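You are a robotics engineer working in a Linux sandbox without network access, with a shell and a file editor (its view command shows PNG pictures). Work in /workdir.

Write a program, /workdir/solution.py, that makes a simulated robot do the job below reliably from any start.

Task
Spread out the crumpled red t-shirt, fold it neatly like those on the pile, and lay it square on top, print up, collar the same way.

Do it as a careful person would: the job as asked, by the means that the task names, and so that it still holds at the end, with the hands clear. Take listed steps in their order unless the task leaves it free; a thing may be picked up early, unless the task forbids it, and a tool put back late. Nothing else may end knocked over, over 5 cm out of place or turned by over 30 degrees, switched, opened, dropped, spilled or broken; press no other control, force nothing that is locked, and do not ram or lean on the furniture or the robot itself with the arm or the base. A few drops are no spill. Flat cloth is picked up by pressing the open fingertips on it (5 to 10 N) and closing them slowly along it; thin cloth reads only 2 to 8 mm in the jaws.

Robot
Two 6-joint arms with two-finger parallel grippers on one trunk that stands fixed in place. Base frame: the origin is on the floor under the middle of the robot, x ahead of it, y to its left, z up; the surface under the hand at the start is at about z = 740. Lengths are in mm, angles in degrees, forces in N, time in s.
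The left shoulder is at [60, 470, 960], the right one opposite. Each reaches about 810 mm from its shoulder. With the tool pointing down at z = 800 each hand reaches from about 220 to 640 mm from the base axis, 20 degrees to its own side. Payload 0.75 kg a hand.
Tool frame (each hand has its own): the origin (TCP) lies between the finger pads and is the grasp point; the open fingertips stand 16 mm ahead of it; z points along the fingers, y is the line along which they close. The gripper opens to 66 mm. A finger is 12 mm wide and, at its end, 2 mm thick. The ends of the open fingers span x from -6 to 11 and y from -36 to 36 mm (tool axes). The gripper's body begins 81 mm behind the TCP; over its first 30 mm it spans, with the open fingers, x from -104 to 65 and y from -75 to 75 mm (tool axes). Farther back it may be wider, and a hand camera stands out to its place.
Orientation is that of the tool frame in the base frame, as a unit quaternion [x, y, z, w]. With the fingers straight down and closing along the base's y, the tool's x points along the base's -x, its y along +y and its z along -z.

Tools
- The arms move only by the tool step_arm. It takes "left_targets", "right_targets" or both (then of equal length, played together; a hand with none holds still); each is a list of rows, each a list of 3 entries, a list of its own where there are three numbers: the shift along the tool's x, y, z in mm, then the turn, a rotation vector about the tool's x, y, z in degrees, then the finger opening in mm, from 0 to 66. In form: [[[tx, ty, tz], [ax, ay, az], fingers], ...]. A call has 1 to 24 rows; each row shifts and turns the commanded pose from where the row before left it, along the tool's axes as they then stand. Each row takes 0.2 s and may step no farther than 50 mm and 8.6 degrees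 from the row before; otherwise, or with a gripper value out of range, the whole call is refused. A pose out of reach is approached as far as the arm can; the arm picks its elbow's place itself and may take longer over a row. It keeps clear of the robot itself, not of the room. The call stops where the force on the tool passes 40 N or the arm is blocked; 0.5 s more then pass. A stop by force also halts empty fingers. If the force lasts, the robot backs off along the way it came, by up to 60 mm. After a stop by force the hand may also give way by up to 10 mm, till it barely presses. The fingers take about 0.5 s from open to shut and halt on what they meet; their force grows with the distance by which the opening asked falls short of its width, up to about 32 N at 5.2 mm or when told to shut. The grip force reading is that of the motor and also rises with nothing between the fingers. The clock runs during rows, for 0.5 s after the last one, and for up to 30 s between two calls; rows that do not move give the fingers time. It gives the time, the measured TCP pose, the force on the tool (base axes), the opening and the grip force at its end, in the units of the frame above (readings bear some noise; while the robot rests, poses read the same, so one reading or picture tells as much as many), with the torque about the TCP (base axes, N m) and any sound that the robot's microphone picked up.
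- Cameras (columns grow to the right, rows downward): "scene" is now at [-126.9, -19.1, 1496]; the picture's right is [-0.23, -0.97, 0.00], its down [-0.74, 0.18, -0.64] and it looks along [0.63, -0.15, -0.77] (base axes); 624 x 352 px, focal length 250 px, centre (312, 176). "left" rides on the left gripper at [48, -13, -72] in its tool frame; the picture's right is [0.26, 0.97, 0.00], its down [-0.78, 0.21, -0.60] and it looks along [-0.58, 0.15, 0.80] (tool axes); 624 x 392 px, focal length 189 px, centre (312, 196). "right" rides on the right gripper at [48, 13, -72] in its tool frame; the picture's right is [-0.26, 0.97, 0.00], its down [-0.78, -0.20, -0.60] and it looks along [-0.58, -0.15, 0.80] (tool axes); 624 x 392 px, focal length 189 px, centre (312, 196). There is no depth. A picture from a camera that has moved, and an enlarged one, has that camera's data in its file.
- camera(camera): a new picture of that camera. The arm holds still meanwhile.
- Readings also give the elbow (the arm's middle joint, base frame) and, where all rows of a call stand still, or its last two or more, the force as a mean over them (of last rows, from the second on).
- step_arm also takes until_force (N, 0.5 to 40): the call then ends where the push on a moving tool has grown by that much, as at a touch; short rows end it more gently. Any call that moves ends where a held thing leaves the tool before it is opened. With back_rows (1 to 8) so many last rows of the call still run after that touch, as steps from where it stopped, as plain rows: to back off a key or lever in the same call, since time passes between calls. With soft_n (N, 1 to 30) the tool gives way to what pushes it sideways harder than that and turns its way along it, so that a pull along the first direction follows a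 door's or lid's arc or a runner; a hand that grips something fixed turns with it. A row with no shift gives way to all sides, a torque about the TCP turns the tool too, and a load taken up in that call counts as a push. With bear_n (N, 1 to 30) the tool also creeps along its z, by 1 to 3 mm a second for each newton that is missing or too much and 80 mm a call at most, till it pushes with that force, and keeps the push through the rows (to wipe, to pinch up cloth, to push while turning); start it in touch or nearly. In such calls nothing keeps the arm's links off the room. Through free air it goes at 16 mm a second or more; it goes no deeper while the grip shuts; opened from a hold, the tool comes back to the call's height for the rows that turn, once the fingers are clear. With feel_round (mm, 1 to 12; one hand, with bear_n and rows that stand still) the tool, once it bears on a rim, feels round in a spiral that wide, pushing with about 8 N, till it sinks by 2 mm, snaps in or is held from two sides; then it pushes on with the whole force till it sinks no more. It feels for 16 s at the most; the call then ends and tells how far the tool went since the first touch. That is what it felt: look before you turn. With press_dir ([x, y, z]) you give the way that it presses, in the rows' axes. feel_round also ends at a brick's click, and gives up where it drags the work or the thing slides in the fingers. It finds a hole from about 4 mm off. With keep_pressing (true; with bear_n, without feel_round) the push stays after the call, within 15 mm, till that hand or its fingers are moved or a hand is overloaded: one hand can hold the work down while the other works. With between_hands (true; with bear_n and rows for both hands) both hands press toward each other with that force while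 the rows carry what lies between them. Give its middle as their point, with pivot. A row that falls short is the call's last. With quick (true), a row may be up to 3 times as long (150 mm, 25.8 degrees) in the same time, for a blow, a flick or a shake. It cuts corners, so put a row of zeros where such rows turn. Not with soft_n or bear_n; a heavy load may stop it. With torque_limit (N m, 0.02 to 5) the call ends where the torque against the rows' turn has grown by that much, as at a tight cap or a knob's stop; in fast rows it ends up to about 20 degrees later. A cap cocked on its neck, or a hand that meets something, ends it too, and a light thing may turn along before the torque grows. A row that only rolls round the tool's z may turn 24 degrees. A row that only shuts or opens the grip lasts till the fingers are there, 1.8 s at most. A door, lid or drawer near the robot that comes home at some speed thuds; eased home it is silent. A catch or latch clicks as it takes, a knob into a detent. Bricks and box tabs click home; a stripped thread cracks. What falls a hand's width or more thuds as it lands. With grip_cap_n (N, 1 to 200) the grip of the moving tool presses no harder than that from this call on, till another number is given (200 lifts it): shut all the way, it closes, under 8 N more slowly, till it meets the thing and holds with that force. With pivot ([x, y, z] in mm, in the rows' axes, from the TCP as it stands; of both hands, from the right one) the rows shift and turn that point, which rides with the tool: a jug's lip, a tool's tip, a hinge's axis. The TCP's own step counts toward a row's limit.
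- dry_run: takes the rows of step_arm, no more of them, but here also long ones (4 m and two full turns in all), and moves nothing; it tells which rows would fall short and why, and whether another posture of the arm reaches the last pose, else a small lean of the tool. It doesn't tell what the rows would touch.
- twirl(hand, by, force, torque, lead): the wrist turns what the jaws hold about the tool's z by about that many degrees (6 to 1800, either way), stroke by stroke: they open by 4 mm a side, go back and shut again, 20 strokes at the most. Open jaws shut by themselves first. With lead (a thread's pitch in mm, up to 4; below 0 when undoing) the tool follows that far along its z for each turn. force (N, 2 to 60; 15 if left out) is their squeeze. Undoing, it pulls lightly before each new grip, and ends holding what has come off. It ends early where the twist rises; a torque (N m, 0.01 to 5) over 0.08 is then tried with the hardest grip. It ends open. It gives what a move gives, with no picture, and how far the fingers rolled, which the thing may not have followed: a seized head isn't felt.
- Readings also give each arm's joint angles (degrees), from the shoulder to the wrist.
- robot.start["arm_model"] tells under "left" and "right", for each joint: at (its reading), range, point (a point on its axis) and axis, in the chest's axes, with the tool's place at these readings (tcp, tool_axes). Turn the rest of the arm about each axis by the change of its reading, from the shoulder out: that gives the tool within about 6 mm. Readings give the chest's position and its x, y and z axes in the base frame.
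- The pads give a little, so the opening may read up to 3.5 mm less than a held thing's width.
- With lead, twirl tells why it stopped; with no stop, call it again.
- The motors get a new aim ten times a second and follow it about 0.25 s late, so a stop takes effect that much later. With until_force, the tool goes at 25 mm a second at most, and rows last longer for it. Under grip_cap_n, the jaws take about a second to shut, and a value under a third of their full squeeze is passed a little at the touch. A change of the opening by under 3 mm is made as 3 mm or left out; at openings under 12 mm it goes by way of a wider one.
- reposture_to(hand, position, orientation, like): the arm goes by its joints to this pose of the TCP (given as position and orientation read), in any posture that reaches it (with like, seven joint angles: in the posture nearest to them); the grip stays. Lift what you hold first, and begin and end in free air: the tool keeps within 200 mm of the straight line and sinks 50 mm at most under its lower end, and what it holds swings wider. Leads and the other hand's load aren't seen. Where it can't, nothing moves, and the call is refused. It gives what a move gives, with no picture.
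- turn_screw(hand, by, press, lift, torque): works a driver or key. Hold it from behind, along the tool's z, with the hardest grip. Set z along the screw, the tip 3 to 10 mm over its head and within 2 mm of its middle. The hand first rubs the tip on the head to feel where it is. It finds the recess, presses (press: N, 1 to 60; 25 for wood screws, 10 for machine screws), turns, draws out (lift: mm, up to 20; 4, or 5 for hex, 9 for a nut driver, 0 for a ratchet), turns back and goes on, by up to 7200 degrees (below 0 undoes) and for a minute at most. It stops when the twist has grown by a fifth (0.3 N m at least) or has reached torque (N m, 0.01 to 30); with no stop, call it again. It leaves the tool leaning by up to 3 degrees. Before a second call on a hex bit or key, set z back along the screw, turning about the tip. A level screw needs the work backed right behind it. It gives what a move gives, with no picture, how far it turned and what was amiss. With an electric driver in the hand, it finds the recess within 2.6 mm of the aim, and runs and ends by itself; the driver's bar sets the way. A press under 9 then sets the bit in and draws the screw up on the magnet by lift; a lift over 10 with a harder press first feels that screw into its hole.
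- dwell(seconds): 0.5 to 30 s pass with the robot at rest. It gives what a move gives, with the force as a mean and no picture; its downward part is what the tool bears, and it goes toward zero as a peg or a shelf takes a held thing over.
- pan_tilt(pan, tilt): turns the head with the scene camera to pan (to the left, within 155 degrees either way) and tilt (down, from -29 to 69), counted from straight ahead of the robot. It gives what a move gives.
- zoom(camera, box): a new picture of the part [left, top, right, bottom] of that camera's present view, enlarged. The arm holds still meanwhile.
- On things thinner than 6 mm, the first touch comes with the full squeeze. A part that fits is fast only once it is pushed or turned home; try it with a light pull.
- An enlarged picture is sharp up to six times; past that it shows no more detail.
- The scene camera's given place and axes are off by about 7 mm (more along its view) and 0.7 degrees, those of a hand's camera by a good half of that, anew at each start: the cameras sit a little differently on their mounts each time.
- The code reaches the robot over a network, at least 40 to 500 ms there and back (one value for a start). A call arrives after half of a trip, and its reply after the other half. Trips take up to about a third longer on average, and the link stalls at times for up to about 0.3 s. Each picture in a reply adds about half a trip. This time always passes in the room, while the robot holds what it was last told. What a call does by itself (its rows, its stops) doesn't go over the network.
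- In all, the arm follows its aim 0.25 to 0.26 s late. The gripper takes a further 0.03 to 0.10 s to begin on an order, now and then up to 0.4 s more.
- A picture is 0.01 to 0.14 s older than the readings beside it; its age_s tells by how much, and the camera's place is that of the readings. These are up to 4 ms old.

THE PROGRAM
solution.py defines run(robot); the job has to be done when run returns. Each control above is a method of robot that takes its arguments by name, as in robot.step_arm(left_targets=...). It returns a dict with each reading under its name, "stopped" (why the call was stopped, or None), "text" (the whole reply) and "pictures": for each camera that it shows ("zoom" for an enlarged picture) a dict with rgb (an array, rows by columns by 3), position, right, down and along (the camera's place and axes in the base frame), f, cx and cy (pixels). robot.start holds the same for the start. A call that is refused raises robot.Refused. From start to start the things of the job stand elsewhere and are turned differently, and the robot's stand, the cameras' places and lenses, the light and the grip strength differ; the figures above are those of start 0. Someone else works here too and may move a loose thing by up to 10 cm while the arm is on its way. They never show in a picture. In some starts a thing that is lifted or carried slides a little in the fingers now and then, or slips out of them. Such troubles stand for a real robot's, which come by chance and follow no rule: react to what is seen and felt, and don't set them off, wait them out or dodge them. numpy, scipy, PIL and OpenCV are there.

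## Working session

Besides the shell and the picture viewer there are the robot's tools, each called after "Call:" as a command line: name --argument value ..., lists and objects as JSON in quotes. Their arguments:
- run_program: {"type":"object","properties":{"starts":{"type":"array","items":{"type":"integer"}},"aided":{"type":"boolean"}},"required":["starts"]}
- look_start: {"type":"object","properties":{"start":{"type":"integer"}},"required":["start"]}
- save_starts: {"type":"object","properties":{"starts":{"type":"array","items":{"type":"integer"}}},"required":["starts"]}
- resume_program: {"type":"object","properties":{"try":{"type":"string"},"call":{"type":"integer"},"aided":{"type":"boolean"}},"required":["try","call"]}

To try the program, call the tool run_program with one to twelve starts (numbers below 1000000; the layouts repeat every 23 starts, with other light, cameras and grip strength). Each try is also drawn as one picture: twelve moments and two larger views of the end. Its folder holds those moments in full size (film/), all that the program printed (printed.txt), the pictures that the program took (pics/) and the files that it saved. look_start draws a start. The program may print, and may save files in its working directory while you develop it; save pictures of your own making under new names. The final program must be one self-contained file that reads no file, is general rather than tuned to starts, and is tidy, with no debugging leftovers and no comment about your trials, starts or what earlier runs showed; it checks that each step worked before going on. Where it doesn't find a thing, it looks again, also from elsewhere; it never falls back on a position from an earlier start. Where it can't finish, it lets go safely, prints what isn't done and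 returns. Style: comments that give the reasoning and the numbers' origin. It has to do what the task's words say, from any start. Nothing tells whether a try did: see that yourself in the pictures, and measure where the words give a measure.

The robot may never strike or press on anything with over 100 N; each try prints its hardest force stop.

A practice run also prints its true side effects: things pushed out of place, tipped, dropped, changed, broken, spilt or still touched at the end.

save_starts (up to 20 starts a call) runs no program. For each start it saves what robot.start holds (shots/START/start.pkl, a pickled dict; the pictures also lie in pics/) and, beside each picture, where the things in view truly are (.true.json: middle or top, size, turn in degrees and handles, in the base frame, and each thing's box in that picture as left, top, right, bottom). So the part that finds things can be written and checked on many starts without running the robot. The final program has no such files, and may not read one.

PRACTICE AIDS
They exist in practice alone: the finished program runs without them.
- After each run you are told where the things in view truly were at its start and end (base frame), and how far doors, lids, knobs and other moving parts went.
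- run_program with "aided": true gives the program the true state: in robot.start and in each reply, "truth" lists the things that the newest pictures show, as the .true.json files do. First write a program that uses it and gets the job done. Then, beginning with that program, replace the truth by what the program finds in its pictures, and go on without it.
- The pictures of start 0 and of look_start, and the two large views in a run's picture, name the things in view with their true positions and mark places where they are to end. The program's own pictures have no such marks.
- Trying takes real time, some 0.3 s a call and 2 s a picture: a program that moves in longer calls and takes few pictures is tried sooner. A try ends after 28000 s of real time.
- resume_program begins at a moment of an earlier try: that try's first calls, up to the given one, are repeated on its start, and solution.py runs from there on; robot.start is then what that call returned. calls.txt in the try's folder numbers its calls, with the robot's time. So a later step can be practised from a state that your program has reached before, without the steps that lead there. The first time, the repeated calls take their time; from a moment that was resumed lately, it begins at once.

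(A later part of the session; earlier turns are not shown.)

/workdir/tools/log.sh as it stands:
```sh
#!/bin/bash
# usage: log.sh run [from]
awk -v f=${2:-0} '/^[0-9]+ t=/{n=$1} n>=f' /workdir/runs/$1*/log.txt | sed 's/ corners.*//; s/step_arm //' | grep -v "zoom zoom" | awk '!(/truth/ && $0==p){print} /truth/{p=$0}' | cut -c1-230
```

View /workdir/view/a.png

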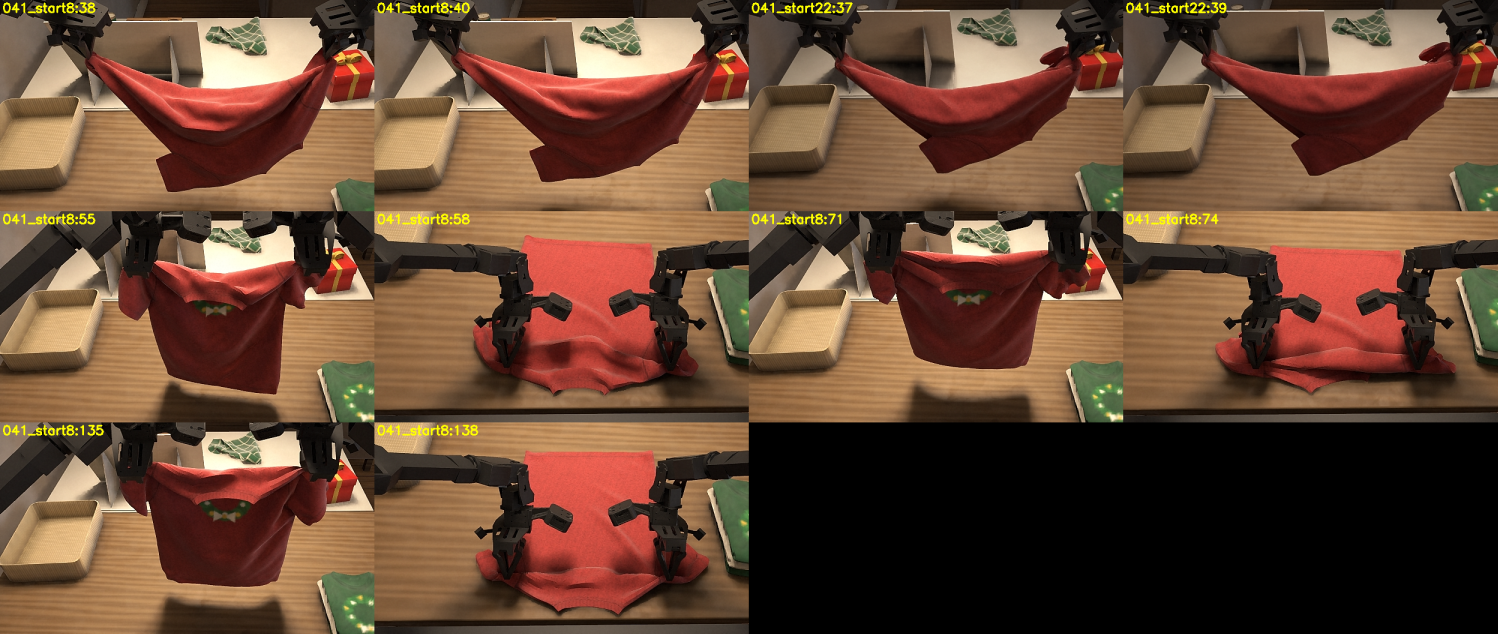

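```bash
cd /workdir
tools/log.sh 041_start8 112 | sed 's/np.float64//g; s/real=[0-9]* //' | grep -v "^seams" | cut -c1-160 | awk 'NR<=42'; tools/log.sh 041_start22 34 | sed 's/np.float64//g; s/real=[0-9]* //' | grep -v "^seams\|^line" | cut -c1-160 | awk 'NR<=16'; tools/log.sh 041_start22 84 | grep -v truth | sed 's/real=[0-9]* //' | cut -c1-120 | awk 'NR<=17'
```

```text
112 t=219.6 let_go<lay_by_shoulders | l [305, 151, 757] F[1, 0, 2] gap 30.0/0 | r [295, -148, 755] F[5, 4, 0] gap 30.3/0
     truth [[659, 160, 752], [655, -156, 742], [323, -234, 741], [348, 231, 748]] neck [242, 7, 742] open 0.95 top 769.0
113 t=223.8 step_aside<let_go | l [307, 469, 980] F[7, 0, 3] gap 40.0/0 | r [297, -467, 976] F[8, 0, 4] gap 40.3/0
     truth [[659, 160, 752], [655, -156, 742], [323, -234, 741], [349, 232, 748]] neck [242, 6, 742] open 0.95 top 769.0
spread {'left': array([275., 155.]), 'right': array([ 267., -141.])} area 1.0 print 0.0
line [663.   2.] 179.2 shown [  1.   436.18 323.   229.56] amiss [ 5.   0.8  1.2 -0.8]
line [663.   2.] 179.0 shown [  1.   436.08 323.   229.16] amiss [ 5.2  1.   1.3 -1.1]
116 t=228.3 pinch<fold_sleeves | l [370, 215, 794] F[2, -2, 4] gap 40.0/0 | r [337, -222, 792] F[3, 1, 3] gap 40.3/0
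118 t=230.3 press_and_shut<pinch | l [367, 215, 746] F[1, 0, 13] gap 39.6/0 | r [334, -222, 743] F[2, 3, 4] gap 40.0/0
     truth [[659, 160, 752], [655, -156, 742], [322, -234, 742], [349, 231, 749]] neck [242, 6, 742] open 0.95 top 769.0
119 t=231.4 press_and_shut<pinch | l [367, 215, 746] F[0, 1, 13] gap 39.6/0 | r [334, -221, 742] F[0, -1, 13] gap 40.0/0
120 t=232.8 press_and_shut<pinch | l [367, 214, 745] F[0, 0, 11] gap 2.2/33 | r [334, -220, 742] F[-3, 0, 13] gap 2.2/33
     truth [[657, 158, 752], [656, -156, 742], [323, -221, 747], [353, 227, 754]] neck [243, 2, 742] open 0.97 top 763.0
121 t=235.8 carry<turn_over | l [346, 1, 778] F[-8, 11, 1] gap 2.2/33
     truth [[662, 110, 747], [656, -156, 742], [323, -221, 747], [336, 13, 785]] neck [241, 0, 742] open 0.81 top 786.0
     truth [[662, 110, 747], [656, -156, 742], [323, -221, 747], [336, 13, 784]] neck [241, 0, 742] open 0.81 top 785.0
fold at -96.65779378510797 223.17183522868123 more 29.31558757021594
123 t=237.6 carry<fold_sleeves | l [343, -30, 757] F[-9, 16, 2] gap 2.2/33
     truth [[655, 101, 747], [656, -156, 742], [323, -221, 747], [335, -19, 765]] neck [240, -1, 742] open 0.77 top 766.0
124 t=239.4 wipe_off<fold_sleeves | l [342, -72, 789] F[-7, 14, 0] gap 24.1/0
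     truth [[655, 101, 747], [656, -156, 742], [323, -221, 747], [332, -32, 764]] neck [240, -1, 742] open 0.78 top 764.0
125 t=243.0 step_aside<wipe_off | l [309, 469, 979] F[6, 0, -1] gap 40.0/0
126 t=246.2 carry<turn_over | r [322, 37, 786] F[-8, -16, 1] gap 2.2/33
     truth [[657, 93, 747], [614, -133, 758], [311, 35, 793], [330, -30, 761]] neck [239, 0, 742] open 0.54 top 809.0
     truth [[657, 93, 747], [615, -128, 754], [312, 35, 793], [330, -30, 761]] neck [239, 0, 742] open 0.54 top 809.0
fold at -90.65779378510797 94.34220621489206 more 26.000000000000057
128 t=248.0 carry<fold_sleeves | r [319, 65, 764] F[-8, -18, 2] gap 2.2/33
     truth [[657, 91, 747], [602, -125, 754], [308, 62, 772], [331, -20, 763]] neck [239, 0, 742] open 0.52 top 788.0
129 t=249.8 wipe_off<fold_sleeves | r [317, 102, 777] F[3, 6, -4] gap 24.4/0
     truth [[657, 91, 747], [602, -127, 754], [319, 72, 764], [331, -25, 763]] neck [239, 0, 742] open 0.52 top 774.0
130 t=253.6 step_aside<wipe_off | r [296, -470, 972] F[2, 0, -5] gap 40.3/0
   widths [(20, -123, 121), (75, -116, 110), (130, -108, 92), (185, -99, 71), (240, -90, 76), (295, -87, 87), (350, -83, 93), (405, -50, 76)]
strip [634. -18.] 174.5 length 417.0 top 97.0 all 126.0
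hem left 125.878266527322 -13.635492196243701
132 t=257.7 pinch<tuck_hem | l [636, 95, 788] F[-1, 1, 2] gap 30.0/0
134 t=259.5 press_and_shut<pinch | l [635, 96, 749] F[4, -4, 8] gap 30.0/0
     truth [[657, 89, 747], [602, -127, 754], [319, 72, 764], [331, -25, 763]] neck [239, 0, 742] open 0.52 top 774.0
135 t=260.9 press_and_shut<pinch | l [635, 93, 749] F[6, -5, 10] gap 4.1/33
     truth [[657, 89, 746], [608, -119, 754], [319, 71, 763], [333, -26, 762]] neck [239, 0, 742] open 0.52 top 774.0
136 t=262.9 carry<turn_over | l [630, 35, 756] F[4, -3, 2] gap 4.1/33
     truth [[650, 29, 756], [607, -121, 754], [320, 72, 763], [333, -26, 762]] neck [239, 0, 742] open 0.48 top 774.0
137 t=264.7 wipe_off<tuck_hem | l [621, 9, 766] F[12, -14, -7] gap 24.1/0
34 t=53.6 let_go<shake_out | l [622, 255, 767] F[-11, 3, 2] gap 30.0/0 | r [615, -186, 772] F[-3, -2, 2] gap 30.2/0
     truth [[623, 267, 754], [450, 93, 742], [640, -143, 755], [387, 80, 741]] neck [506, -149, 742] open 0.45 top 779.0
35 t=56.9 step_aside<let_go | l [307, 468, 978] F[7, 0, 0] gap 39.9/0 | r [298, -466, 976] F[6, 0, 0] gap 40.3/0
     truth [[623, 267, 754], [450, 93, 742], [639, -143, 755], [387, 80, 741]] neck [506, -149, 742] open 0.45 top 779.0
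spread None area 0.5 print 0.0
37 t=60.5 pinch<shake_out | l [641, 248, 791] F[1, -1, 3] gap 35.8/0
39 t=61.9 press_and_shut<pinch | l [641, 248, 744] F[-2, 2, 7] gap 35.8/0
40 t=63.1 press_and_shut<pinch | l [642, 243, 744] F[8, -3, 11] gap 0.6/26
     truth [[620, 257, 763], [451, 95, 741], [639, -143, 755], [389, 84, 741]] neck [506, -147, 742] open 0.45 top 779.0
41 t=67.1 carry<shake_out | l [391, -40, 1298] F[-7, 11, -11] gap 0.3/26
     truth [[375, -33, 1273], [299, -76, 1027], [455, -1, 789], [310, -89, 933]] neck [349, -2, 842] open 0.13 top 1296.0
SETBACK spread_out the cloth has slipped from the left hand
42 t=68.1 let_go<set_down | l [392, -41, 1299] F[-3, 6, -6] gap 30.2/0 | r [295, -468, 976] F[4, 0, -1] gap 30.2/0
     truth [[288, -5, 636], [280, -52, 742], [486, -36, 741], [327, -95, 741]] neck [371, -53, 742] open 0.21 top 824.0
43 t=72.0 step_aside<let_go | l [302, 470, 983] F[0, 0, 3] gap 40.3/0 | r [298, -471, 978] F[6, -1, 0] gap 40.3/0
     truth [[270, -7, 636], [280, -52, 743], [486, -36, 741], [327, -95, 741]] neck [371, -53, 742] open 0.22 top 823.0
85 t=147.5 press_and_shut<pinch | l [626, 231, 742] F[2, -1, 8] gap 35.7/0
86 t=148.7 press_and_shut<pinch | l [630, 237, 742] F[-4, 3, 14] gap 0.0/20
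87 t=150.3 pinch<shake_out | l [619, 228, 787] F[6, -3, 3] gap 36.0/0
88 t=151.3 press_and_shut<pinch | l [620, 227, 743] F[-2, 2, 2] gap 36.0/0
89 t=152.1 press_and_shut<pinch | l [621, 227, 742] F[-16, 7, 15] gap 36.1/0
90 t=153.3 press_and_shut<pinch | l [624, 232, 742] F[-16, 9, 12] gap 0.0/20
91 t=155.0 pinch<shake_out | l [616, 222, 792] F[4, -1, 3] gap 36.0/0
92 t=156.2 press_and_shut<pinch | l [616, 221, 743] F[-2, 1, 8] gap 36.0/0
93 t=157.4 press_and_shut<pinch | l [615, 218, 743] F[-1, 0, 10] gap 0.0/20
SETBACK spread_out the fingers get no hold of the cloth
94 t=158.4 let_go<set_down | l [617, 221, 743] F[-10, 5, 9] gap 29.8/0 | r [298, -470, 975] F[6, 1, 0] gap 30.5/0
95 t=161.8 step_aside<let_go | l [307, 470, 976] F[8, 1, 1] gap 40.0/0 | r [299, -470, 977] F[7, -2, 0] gap 40.5/0
pile at [ 463. -351.] 2
seams {'left': (np.float64(-0.36), -117), 'right': (np.float64(-0.35), -108), 'yoke': (np.float64(-0.11), -170)}
spread None area 0.54 print 0.0
98 t=165.4 pinch<shake_out | l [598, 242, 790] F[4, -2, 4] gap 36.0/0
100 t=166.8 press_and_shut<pinch | l [598, 241, 745] F[1, -2, 8] gap 36.0/0
```

```bash
cd /workdir && ls && wc -l src/*.py && cat src/a_doc.py && cat src/a_motion.py
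```

```text
__pycache__
build.sh
exp
final.sh
pics
runs
shots
solution.py
src
start0
tools
view
   13 src/a_doc.py
  215 src/a_motion.py
  312 src/b_vision.py
  603 src/c_job.py
   46 src/dev_log.py
 1189 total
"""Spread out the red t-shirt, fold it like those on the pile and lay it square on top.

1. The heap is hung from a corner and from the end that then trails, and laid out by this diagonal.
   That leaves neck and shoulders flat.
2. Hung from its shoulders, the shirt is laid out print down, with its collar toward the robot.
3. The sleeves are folded in and take the sides with them; the sides are drawn further in at the hem.
4. The shoulders are brought over the hem, which turns the print up and the collar away from the robot.
5. The packet keeps its shape only when carried by both sides, and the left hand does not reach the pile.
   So the pile is slid nearer, gets the packet, and is slid back to its place.

Every step begins with a look that checks the step before. Lengths are in mm and angles in degrees,
in the robot's base frame.
"""
from collections import namedtuple
from contextlib import suppress

import cv2
import numpy as np
from scipy import ndimage, optimize
from scipy.spatial.transform import Rotation as Rot

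LEFT, RIGHT = 'left', 'right'
HANDS = (LEFT, RIGHT)
SIDE = {LEFT: 1, RIGHT: -1}          # sign of y on each hand's own side
OTHER = {LEFT: RIGHT, RIGHT: LEFT}
SHOULDER = {hand: np.array([60., 470 * SIDE[hand], 960]) for hand in HANDS}
TABLE = 740.
TIP = np.array([3., 0, 15])          # middle of the fingertips, in the tool frame
DOWN = Rot.from_quat([0, 1, 0, 0])   # fingers down, closing along the base's y


class Setback(Exception):
    """A step did not work out; it is tried again from what is then seen."""


class Spoilt(Setback):
    """The shirt does not lie as this step needs it, and has to be spread out anew."""


def vec(*parts):
    return np.hstack(parts).astype(float)


def unit(v):
    return v / np.linalg.norm(v)


def direction(degrees):
    return np.array([np.cos(np.radians(degrees)), np.sin(np.radians(degrees))])


def bearing(v):
    return np.degrees(np.arctan2(v[1], v[0]))


def wrap(degrees, period=360):
    return (degrees + period / 2) % period - period / 2


# ---------------------------------------------------------------- the arms

def radial(hand, point):
    """Heading from the hand's shoulder to a point."""
    return bearing(np.asarray(point)[:2] - SHOULDER[hand][:2])


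def attitude(yaw, lean=0, toward=None):
    """Fingers down and closing across the heading yaw, then leant so that they point toward a heading."""
    axis = vec(direction((yaw if toward is None else toward) - 90), 0)
    return Rot.from_rotvec(axis * np.radians(lean)) * Rot.from_euler('z', yaw, degrees=True) * DOWN


def lean_of(rot):
    return np.degrees(np.arccos(np.clip(-rot.apply([0, 0, 1])[2], -1, 1)))


def steepest(tip):
    """The lean at which the gripper's body (65 mm to the side, 97 mm behind the tips) is 15 mm over the table."""
    return np.interp(tip[2] - TABLE, [0, 30, 70, 300], [46, 55, 66, 82])


def spare_reach(hand, tip, rot):
    """Reach left over at a pose, in mm.

    From the arm model: upper arm 306, forearm 300, wrist to TCP 200. The shoulder stops with the
    elbow 302 out and 46 up, so below that only the forearm reaches on.
    """
    wrist = tip - rot.apply(TIP + [0, 0, 200]) - SHOULDER[hand]
    out = np.hypot(wrist[0], wrist[1])
    if wrist[2] > 90:
        return 603 - np.hypot(out, wrist[2])
    return 300 - np.hypot(max(out - 302, 0), wrist[2] - 46)


Goal = namedtuple('Goal', 'tip rot gap', defaults=(None, None, None))   # None: as before


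def in_air(hand, tip, yaw=None, gap=None, lean=0, toward=None):
    """A goal that leans outward just as far as the reach asks; leaning in the arm's plane spares the wrist."""
    tip = vec(tip)
    out = radial(hand, tip)
    leans = np.arange(min(lean, steepest(tip)), steepest(tip) + 1, 2)
    rots = [attitude(out if yaw is None else yaw, each, out if toward is None else toward) for each in leans]
    spare = np.array([spare_reach(hand, tip, rot) for rot in rots])
    best = np.argmax(np.minimum(spare, 20))
    if spare[best] < 8:      # beyond reach: stop short in x, which keeps the hands' distance in y
        return in_air(hand, tip - [4, 0, 0], yaw, gap, lean, toward) if tip[0] > 250 else Goal(tip, rots[best], gap)
    return Goal(tip, rots[best], gap)


def within_reach(hand, goal, bias):
    """The goal, leant outward by as little as keeps the wrist in reach; if that won't do, drawn in as well."""
    out, read = radial(hand, goal.tip), goal.tip - bias
    rots = [attitude(0, more, out) * DOWN.inv() * goal.rot for more in range(0, 40, 2)]
    rots = rots[:1] + [rot for rot in rots if lean_of(rot) <= steepest(goal.tip)]
    rot = max(rots, key=lambda each: min(spare_reach(hand, read, each), 7))
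    return Goal(goal.tip - vec(direction(out), 0) * max(5 - spare_reach(hand, read, rot), 0), rot, goal.gap)


def on_table(hand, point, yaw=None, lean=0):
    """A goal with both fingertips on a point of the table, as near the wished yaw as reach allows; else None."""
    tip, out = vec(point, TABLE), radial(hand, point)
    if tip[0] < 245:         # the gripper would meet the robot's own plate, which ends at x = 185
        return None
    yaw = out if yaw is None else out + wrap(yaw - out)
    for turned in np.linspace(yaw, out, 10):
        for leant in range(lean, 45, 2):
            # Both fingertips still press if the jaws tilt sideways by up to 5 degrees.
            skew = np.degrees(np.arcsin(min(5 / max(leant, 1), 1)))
            rot = attitude(turned, leant, turned + np.clip(out - turned, -skew, skew))
            if spare_reach(hand, tip, rot) > 8:
                return Goal(tip, rot)
    return None


class Arms:
    """Moves the fingertips along straight lines between goals given in the base frame."""

    def __init__(self, robot):
        self.robot = robot
        self.reading = robot.start
        self.bias = {hand: np.zeros(3) for hand in HANDS}
        self.asked = {}
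        for hand in HANDS:
            gripping = self.reading[hand + '_grip_force'] > 2
            self.asked[hand] = Goal(self.tip(hand), self.rot(hand), 0 if gripping else min(self.gap(hand), 66))

    def rot(self, hand):
        return Rot.from_quat(self.reading[hand + '_orientation'])

    def tip(self, hand):
        return vec(self.reading[hand + '_position']) + self.rot(hand).apply(TIP) + self.bias[hand]

    def yaw(self, hand):
        """The heading across which the fingers were last told to close."""
        return bearing(self.asked[hand].rot.apply([0, 1, 0])) - 90

    def correct(self, hand, by):
        """Note that the fingertips truly stand this much off from where they are read."""
        self.bias[hand] += by
        self.asked[hand] = self.asked[hand]._replace(tip=self.asked[hand].tip + by)

    def gap(self, hand):
        return self.reading[hand + '_finger_gap']

    def lag(self, hand):
        """How far the soft joints leave the fingertips from where they were sent."""
        return self.tip(hand) - self.asked[hand].tip

    def upward_force(self, hand):
        return self.reading[hand + '_contact_force'][2]

    def give(self, hand):
        """How far the arm yields to a newton from below: as a cantilever does, 1.4 mm at 650 from the shoulder."""
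        return 1.4 * (np.linalg.norm((self.tip(hand) - SHOULDER[hand])[:2]) / 650) ** 3

    def has_shut(self, hand):
        return self.reading[hand + '_grip_force'] > 4

    def holds(self, hand):
        """Empty jaws read 0; the shirt's two layers read 1 mm, and 2 when doubled."""
        return self.asked[hand].gap == 0 and self.gap(hand) > 0.45

    def move(self, *ways, step=45):
        """Pass through the ways, each a dict of hand: Goal, in rows of at most step mm and 7.5 degrees."""
        hands = [hand for hand in HANDS if any(hand in way for way in ways)]
        track = [{hand: self.asked[hand] for hand in hands}]
        for way in ways:
            begin = track[-1]
            end = {hand: Goal(*(old if new is None else new for new, old in zip(way.get(hand, Goal()), begin[hand])))
                   for hand in hands}
            end = {hand: within_reach(hand, end[hand], self.bias[hand]) for hand in hands}
            shift = {hand: end[hand].tip - begin[hand].tip for hand in hands}
            turn = {hand: (begin[hand].rot.inv() * end[hand].rot).as_rotvec() for hand in hands}
            count = int(np.ceil(max(max(np.linalg.norm(shift[hand]) / step,
                                        np.degrees(np.linalg.norm(turn[hand])) / 7.5, 1) for hand in hands)))
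            for part in np.arange(1, count + 1) / count:
                track.append({hand: Goal(begin[hand].tip + part * shift[hand],
                                         begin[hand].rot * Rot.from_rotvec(part * turn[hand]), end[hand].gap)
                              for hand in hands})
        for first in range(0, len(track) - 1, 24):
            self.play(track[first:first + 25])

    def play(self, track):
        """One call of step_arm from the first pose of the track to its last."""
        rows = {}
        for hand in track[0]:
            poses = [(goal.tip - goal.rot.apply(TIP), goal.rot, goal.gap) for goal in (each[hand] for each in track)]
            rows[hand + '_targets'] = [
                [rot0.inv().apply(place - place0).tolist(), (rot0.inv() * rot).as_rotvec(degrees=True).tolist(), float(gap)]
                for (place0, rot0, _), (place, rot, gap) in zip(poses, poses[1:])]
        self.reading = self.robot.step_arm(**rows)
        self.asked.update(track[-1])
        stopped = self.reading['stopped']
        if stopped or 'out of reach' in self.reading['text'] or any(np.linalg.norm(self.lag(hand)) > 50 for hand in track[0]):
            # The call ended early for both hands, so later rows start from where they stand.
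            reached = 1 + np.argmin([sum(np.linalg.norm(each[hand].tip - self.tip(hand)) for hand in each) for each in track[1:]])
            for hand in track[0]:
                self.asked[hand] = Goal(self.tip(hand), self.rot(hand), track[reached][hand].gap)
            # Open fingers that press hard count as holding something, which seems lost as soon as they ease off.
            if not (stopped and 'left the tool' in stopped and all(goal.gap > 0 for goal in track[0].values())):
                raise Setback('a move ended early: %s' % (stopped or 'out of reach'))
            self.move(*track[reached:])

    @staticmethod
    def aside(hand):
        """Beside the work and out of the scene camera's way."""
        return Goal(vec(300, 470 * SIDE[hand], 980), attitude(0), 40)
```

```bash
cd /workdir && cat src/b_vision.py
```

```text
# ---------------------------------------------------------------- pictures

CELL = 2.                            # mm to a pixel of a plan view
CORNER = np.array([190., -560])      # base x, y of a plan view's first pixel
PLAN = CORNER + CELL * np.moveaxis(np.indices((300, 540)), 0, -1)   # base x, y of every pixel


class Picture:
    """A picture with its camera; fix turns the camera's axes by what calibration has found."""

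    def __init__(self, data, fix=Rot.identity()):
        self.rgb = np.ascontiguousarray(data['rgb'])
        self.place = vec(data['position'])
        self.axes = fix.apply([data['right'], data['down'], data['along']])
        self.focal, self.centre = data['f'], vec(data['cx'], data['cy'])

    def project(self, points):
        seen = (np.asarray(points, float) - self.place) @ self.axes.T
        return self.centre + self.focal * seen[..., :2] / seen[..., 2:]

    def ray(self, pixel):
        return unit(vec((pixel - self.centre) / self.focal, 1) @ self.axes)

    def sample(self, points):
        """The colours seen at a grid of points; black outside the picture."""
        pixels = (self.project(points) - 0.5).astype(np.float32)
        return cv2.remap(self.rgb, pixels[..., 0], pixels[..., 1], cv2.INTER_LINEAR)

    def plan(self, height):
        """The picture as seen from straight above, true for what lies at this height."""
        return self.sample(np.dstack([PLAN, np.full(PLAN.shape[:2], height)]))


def channels(rgb):
    return np.moveaxis(cv2.GaussianBlur(rgb.astype(np.float32), (0, 0), 0.7), -1, 0)


def is_red(rgb):
    """In any light the shirt's green lies a tenth of the way from its blue to its red, the wood's half way."""
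    red, green, blue = channels(rgb)
    return (red > 30) & (green < 0.76 * red) & (green - blue < 0.29 * (red - blue))


def is_green(rgb):
    red, green, blue = channels(rgb)
    return (green > 25) & (green > 1.05 * red) & (green > 1.12 * blue)


def disc(radius):
    return cv2.getStructuringElement(cv2.MORPH_ELLIPSE, (2 * radius + 1,) * 2)


def opened(mask, radius):
    return cv2.morphologyEx(mask.astype(np.uint8), cv2.MORPH_OPEN, disc(radius)) > 0


def closed(mask, radius):
    return cv2.morphologyEx(mask.astype(np.uint8), cv2.MORPH_CLOSE, disc(radius)) > 0


def largest(mask):
    labels, count = ndimage.label(mask)
    return labels == 1 + np.argmax(np.bincount(labels.ravel())[1:]) if count else mask


def area(mask):
    return mask.sum() * CELL ** 2


def at_points(plan, points):
    """A plan view's values at base x, y."""
    index = (np.asarray(points, float) - CORNER) / CELL
    return ndimage.map_coordinates(plan, np.moveaxis(np.atleast_2d(index), -1, 0), float, order=1, mode='nearest')


def outline(mask):
    """The outer boundary of a plan mask, in base x, y."""
    contours, _ = cv2.findContours(mask.astype(np.uint8), cv2.RETR_EXTERNAL, cv2.CHAIN_APPROX_NONE)
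    return CORNER + CELL * max(contours, key=len)[:, 0, ::-1]


def shirt_in(rgb):
    """Masks of the shirt and of its green print; green that lies mostly outside the red's hull is something else."""
    labels, _ = ndimage.label(opened(is_red(rgb), 1))
    sizes = np.bincount(labels.ravel(), labels.ravel() > 0)
    red = (sizes > max(0.08 * sizes.max(), 0))[labels]       # an arm may cut the shirt in two
    printed, hull = np.zeros_like(red), np.zeros(red.shape, np.uint8)
    if red.any():
        cv2.fillConvexPoly(hull, cv2.convexHull(np.argwhere(red)[:, ::-1]), 1)
    labels, _ = ndimage.label(closed(is_green(rgb), 3) & ~red)
    for label in np.flatnonzero(np.bincount(labels.ravel())[1:] > 12) + 1:
        if hull[labels == label].mean() > 0.7:
            printed |= labels == label
    return ndimage.binary_fill_holes(closed(red | printed, 2)), printed


class Frame:
    """A place and heading on the table: v runs along the heading, u to the left of it."""

    def __init__(self, origin, heading):
        self.origin, self.heading = vec(origin), wrap(heading)
        self.axes = np.array([direction(heading + 90), direction(heading)])

    def place(self, u, v):
        return self.origin + np.stack(np.broadcast_arrays(u, v), -1) @ self.axes

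    def local(self, points):
        return (points - self.origin) @ self.axes.T


# ---------------------------------------------------------------- the shirt

# Half of the flat shirt's outline, measured in plan views: u from the middle line, v from the hem.
HEM, ARMPIT, CUFF_LOW, CUFF_HIGH, SEAM = (155, 0), (157, 248), (195, 235), (255, 320), (148, 390)
HALF = np.array([(0, 0), HEM, ARMPIT, CUFF_LOW, CUFF_HIGH, SEAM, (62, 424), (53, 432), (28, 421), (0, 418)], float)
PATTERN = np.vstack([HALF, HALF[-2:0:-1] * [-1, 1]])


def trace(polygon, spacing=5):
    """Evenly spaced points round a polygon that runs anticlockwise, and their outward normals."""
    points, normals = [], []
    for begin, end in zip(polygon, np.roll(polygon, -1, 0)):
        count = max(int(np.linalg.norm(end - begin) / spacing), 1)
        points += [begin + (end - begin) * (k + 0.5) / count for k in range(count)]
        normals += [unit(end - begin)[::-1] * [1, -1]] * count
    return np.array(points), np.array(normals)


FLAT_AREA = cv2.contourArea(PATTERN.astype(np.float32))
EDGE, NORMAL = trace(PATTERN)
YOKE = (EDGE[:, 1] > 350) & (abs(EDGE[:, 0]) < 170)    # shoulders and neck
BODY = (EDGE[:, 1] < 225) & (abs(EDGE[:, 0]) < 160)    # hem and sides
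# With the collar toward the robot, the left hand's side is that of negative u.
SLEEVE = {hand: (EDGE[:, 0] * -SIDE[hand] > 120) & (EDGE[:, 1] > 210) for hand in HANDS}
SEAM_TO_SEAM = 304                   # along the shoulders' outline, with the neckband's corners cut


class Sight:
    """The shirt as one picture shows it on the table."""

    def __init__(self, picture, height=TABLE + 4):
        self.picture = picture
        plan = picture.plan(height)
        self.mask, self.printed = shirt_in(plan)
        self.cut_off = (ndimage.binary_dilation(self.mask, iterations=2) & ~plan.any(2)).any()
        inside = self.mask.astype(np.uint8)
        self.depth = CELL * (cv2.distanceTransform(inside, cv2.DIST_L2, 5)
                             - cv2.distanceTransform(1 - inside, cv2.DIST_L2, 5) + 0.5 - inside)

    def matches(self, frame):
        """For each point of the pattern's edge, whether there is cloth just inside it and none just outside."""
        inner, outer = (at_points(self.depth, frame.place(*(EDGE + by * NORMAL).T)) for by in (-6, 6))
        return (inner > 0) & (outer < 0)

    def edge(self, start, way):
        """The last point with cloth on a ray of up to 300 mm; its start if there is none."""
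        points = start + np.arange(300)[:, None] * way
        return points[np.flatnonzero(vec(1, at_points(self.depth, points[1:])) > 0).max()]

    def sides(self, frame, vs):
        """The outline's left and right points, each as the median of those at these distances along a frame."""
        return np.array([np.median([self.edge(frame.place(0, v), sign * frame.axes[0]) for v in vs], 0) for sign in (1, -1)])

    def inward(self, point):
        """The way from a point toward the cloth around it."""
        around = PLAN[self.mask & (np.linalg.norm(PLAN - point, axis=2) < 30)]
        return unit(around.mean(0) - point + 1e-6) if len(around) else vec(0, 0)

    def within(self, point, depth):
        """The nearest point that lies so deep inside the outline."""
        deep = PLAN[self.depth >= min(depth, self.depth.max())]
        return deep[np.argmin(np.linalg.norm(deep - point, axis=1))]

    def settle(self, frame, part, slop=2):
        """Shift and turn the pattern till this part of its edge lies on the outline; stray points count little."""
        middle = EDGE[part].mean(0)

        def moved(pose):
            return Frame(Frame(pose[:2], pose[2]).place(*-middle), pose[2])

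        fit = optimize.least_squares(lambda pose: at_points(self.depth, moved(pose).place(*EDGE[part].T)),
                                     vec(frame.place(*middle), frame.heading), loss='cauchy', f_scale=slop,
                                     x_scale=[1, 1, 0.3], max_nfev=25)
        return moved(fit.x)

    def fit(self, part, turn=66):
        """The pattern's pose, heading toward the robot within turn, that lays most of this part of its edge on the outline."""
        coarse = cv2.resize(self.mask.astype(np.float32), None, fx=0.5, fy=0.5, interpolation=cv2.INTER_AREA)
        middle, reach = EDGE[part].mean(0), 70
        guesses = []
        for heading in range(180 - turn, 181 + turn, 4):
            kernel = np.zeros((2 * reach + 1,) * 2, np.float32)
            for by, sign in ((-7, 1), (7, -1)):
                cells = Frame([0, 0], heading).place(*(EDGE + by * NORMAL - middle)[part].T) / (2 * CELL)
                np.add.at(kernel, tuple(np.round(cells).astype(int).T + reach), sign)
            score = cv2.filter2D(coarse, -1, kernel, borderType=cv2.BORDER_CONSTANT)
            best = np.array(np.unravel_index(score.argmax(), score.shape))
            guesses.append((score.max(), heading, CORNER + CELL * (2 * best + 0.5)))
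        frames = [self.settle(Frame(Frame(place, heading).place(*-middle), heading), part)
                  for _, heading, place in sorted(guesses, key=lambda guess: -guess[0])[:5]]
        return max(frames, key=lambda frame: self.matches(frame)[part].sum())

    def walk(self, point, distance):
        """The point so far on along the smoothed outline; anticlockwise, or clockwise if the distance is negative."""
        edge = ndimage.gaussian_filter1d(outline(self.mask), 4, axis=0, mode='wrap')
        if cv2.contourArea(edge.astype(np.float32), oriented=True) * distance < 0:
            edge = edge[::-1]
        edge = np.roll(edge, -np.argmin(np.linalg.norm(edge - point, axis=1)), 0)
        gone = np.cumsum(np.linalg.norm(np.diff(edge, axis=0), axis=1))
        return edge[np.searchsorted(gone, abs(distance))]

    def find_seams(self):
        """For each hand, where a sleeve's seam meets the shoulder's edge; None if neither yoke nor sleeve lies flat."""
        frames = {'yoke': self.fit(YOKE, 34), **{hand: self.fit(SLEEVE[hand]) for hand in HANDS}}
        # By chance, a stretch of outline fits up to 0.6 of the yoke and up to 0.8 of the simpler sleeve.
        merit = {hand: self.matches(frames[hand])[SLEEVE[hand]].mean() - 0.84 for hand in HANDS}
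        merit['yoke'] = self.matches(frames['yoke'])[YOKE].mean() - 0.72
        best = max(merit, key=merit.get)
        LOG('seams', {k: (round(v, 2), round(frames[k].heading)) for k, v in merit.items()})  #DEV
        if merit[best] < 0:
            return None
        seams = {hand: frames[best].place(-SIDE[hand] * SEAM[0], SEAM[1]) for hand in HANDS}
        if best in HANDS:        # cloth bends but does not stretch: the other seam lies a known way along the outline
            seams[OTHER[best]] = self.walk(seams[best], SIDE[best] * SEAM_TO_SEAM)
        return seams


def yoke_frame(seams):
    """The pattern's pose that has its seams' ends at these points."""
    across = Frame((seams[LEFT] + seams[RIGHT]) / 2, bearing(seams[LEFT] - seams[RIGHT]) + 90)
    return Frame(across.place(0, -SEAM[1]), across.heading)


# ---------------------------------------------------------------- folded shirts

PILE_TOP = TABLE + 62                # three folded shirts of about 21 mm
PILE_SIZE = vec(175, 215)            # of its top face, across and along; the rounded edges add 7 all round
NEAT_SIZE = PILE_SIZE + 14


def fit_box(mask, rough, straight=2):
    """Frame and size of the rectangle that a folded shirt fills, with a heading near a rough one.

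    The heading is taken from so many of its sides, in the order right, left, near.
    """
    edge = outline(mask)

    def sides(heading):
        """Per side, the offsets of the outline's points along its middle part."""
        local = Frame(edge.mean(0), heading).local(edge)
        part = 2 * (local - local.min(0)) / np.ptp(local, axis=0) - 1
        return [local[(abs(part[:, 1 - axis]) < 0.75) & (sign * part[:, axis] > 0.55), axis] for axis in (0, 1) for sign in (-1, 1)]

    def roughness(heading):
        return sum(abs(side - np.median(side)).mean() if len(side) else np.inf for side in sides(heading)[:straight])

    heading = min(rough + np.arange(-15, 15.1, 0.5), key=roughness)
    right, left, near, far = (np.median(side) if len(side) else 0 for side in sides(heading))
    low, high = vec(right, near), vec(left, far)
    return Frame(Frame(edge.mean(0), heading).place(*(low + high) / 2), heading), high - low


def sticks_out(mask, frame, size):
    """How far a mask passes the right, left and near side of a rectangle; at the far side stands the collar."""
    u, v = frame.local(outline(mask)).T
    return max(abs(u).max() - size[0] / 2, -v.min() - size[1] / 2)


def find_pile(picture):
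    """The frame at the middle of the pile's top shirt, heading for its collar; None if it is not in full view."""
    plan = picture.plan(PILE_TOP - 8)     # the outline seen is that of the rounded edge, a little under the top
    top = largest(opened(ndimage.binary_fill_holes(closed(largest(opened(is_green(plan), 2)), 1)), 6))
    if not 0.75 < area(top) / PILE_SIZE.prod() < 1.25:
        return None
    extent, angle = cv2.minAreaRect(outline(top).astype(np.float32))[1:]
    pile, size = fit_box(top, angle + (90 if extent[1] > extent[0] else 0))
    if abs(size - PILE_SIZE).max() > 22:
        return None
    # The print's pale dots and bow lie toward the fold, away from the collar.
    red = channels(plan)[0]
    pale = top & (red > 1.6 * np.median(red[top])) & (ndimage.distance_transform_edt(top) > 6)
    if pale.any() and pile.local(PLAN[pale])[:, 1].mean() > 0:
        return Frame(pile.origin, pile.heading + 180)
    return pile


# ---------------------------------------------------------------- the robot and the table in pictures

def find_fingertip(picture, empty, tip, rot):
    """The pixel of a shut gripper's tip, given the same view without it; None if it is not near where it is read."""
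    expected = picture.project(tip)
    along = unit(expected - picture.project(tip - rot.apply([0, 0, 30])))
    now, before = channels(picture.rgb), channels(empty.rgb)
    # The black fingers leave under half of the light that the table or the shirt gave; their shadow leaves more.
    nearby = np.hypot(*(np.indices(now.shape[1:]) - expected[::-1, None, None])) < 40
    finger = largest(nearby & (now[0] < 0.5 * before[0]))
    pixels = np.argwhere(finger)[:, ::-1] + 0.5
    if len(pixels) < 60:
        return None
    ahead = pixels @ along
    found = pixels[ahead > ahead.max() - 1.5].mean(0)
    return found if np.linalg.norm(found - expected) < 32 else None


def find_near_edge(sight):
    """The least x at which the table is seen: it ends there, or the robot's grey plate hides the rest."""
    red, _, blue = channels(sight.picture.plan(TABLE))
    free = (abs(PLAN[0, :, 1] - 60) < 230) & (sight.depth[:70].max(0) < -20)
    warmth = np.median((red - blue)[:70, free], axis=1)
    return PLAN[np.flatnonzero(vec(0, warmth) < 0.55 * np.median(warmth[50:])).max(), 0, 0]
```

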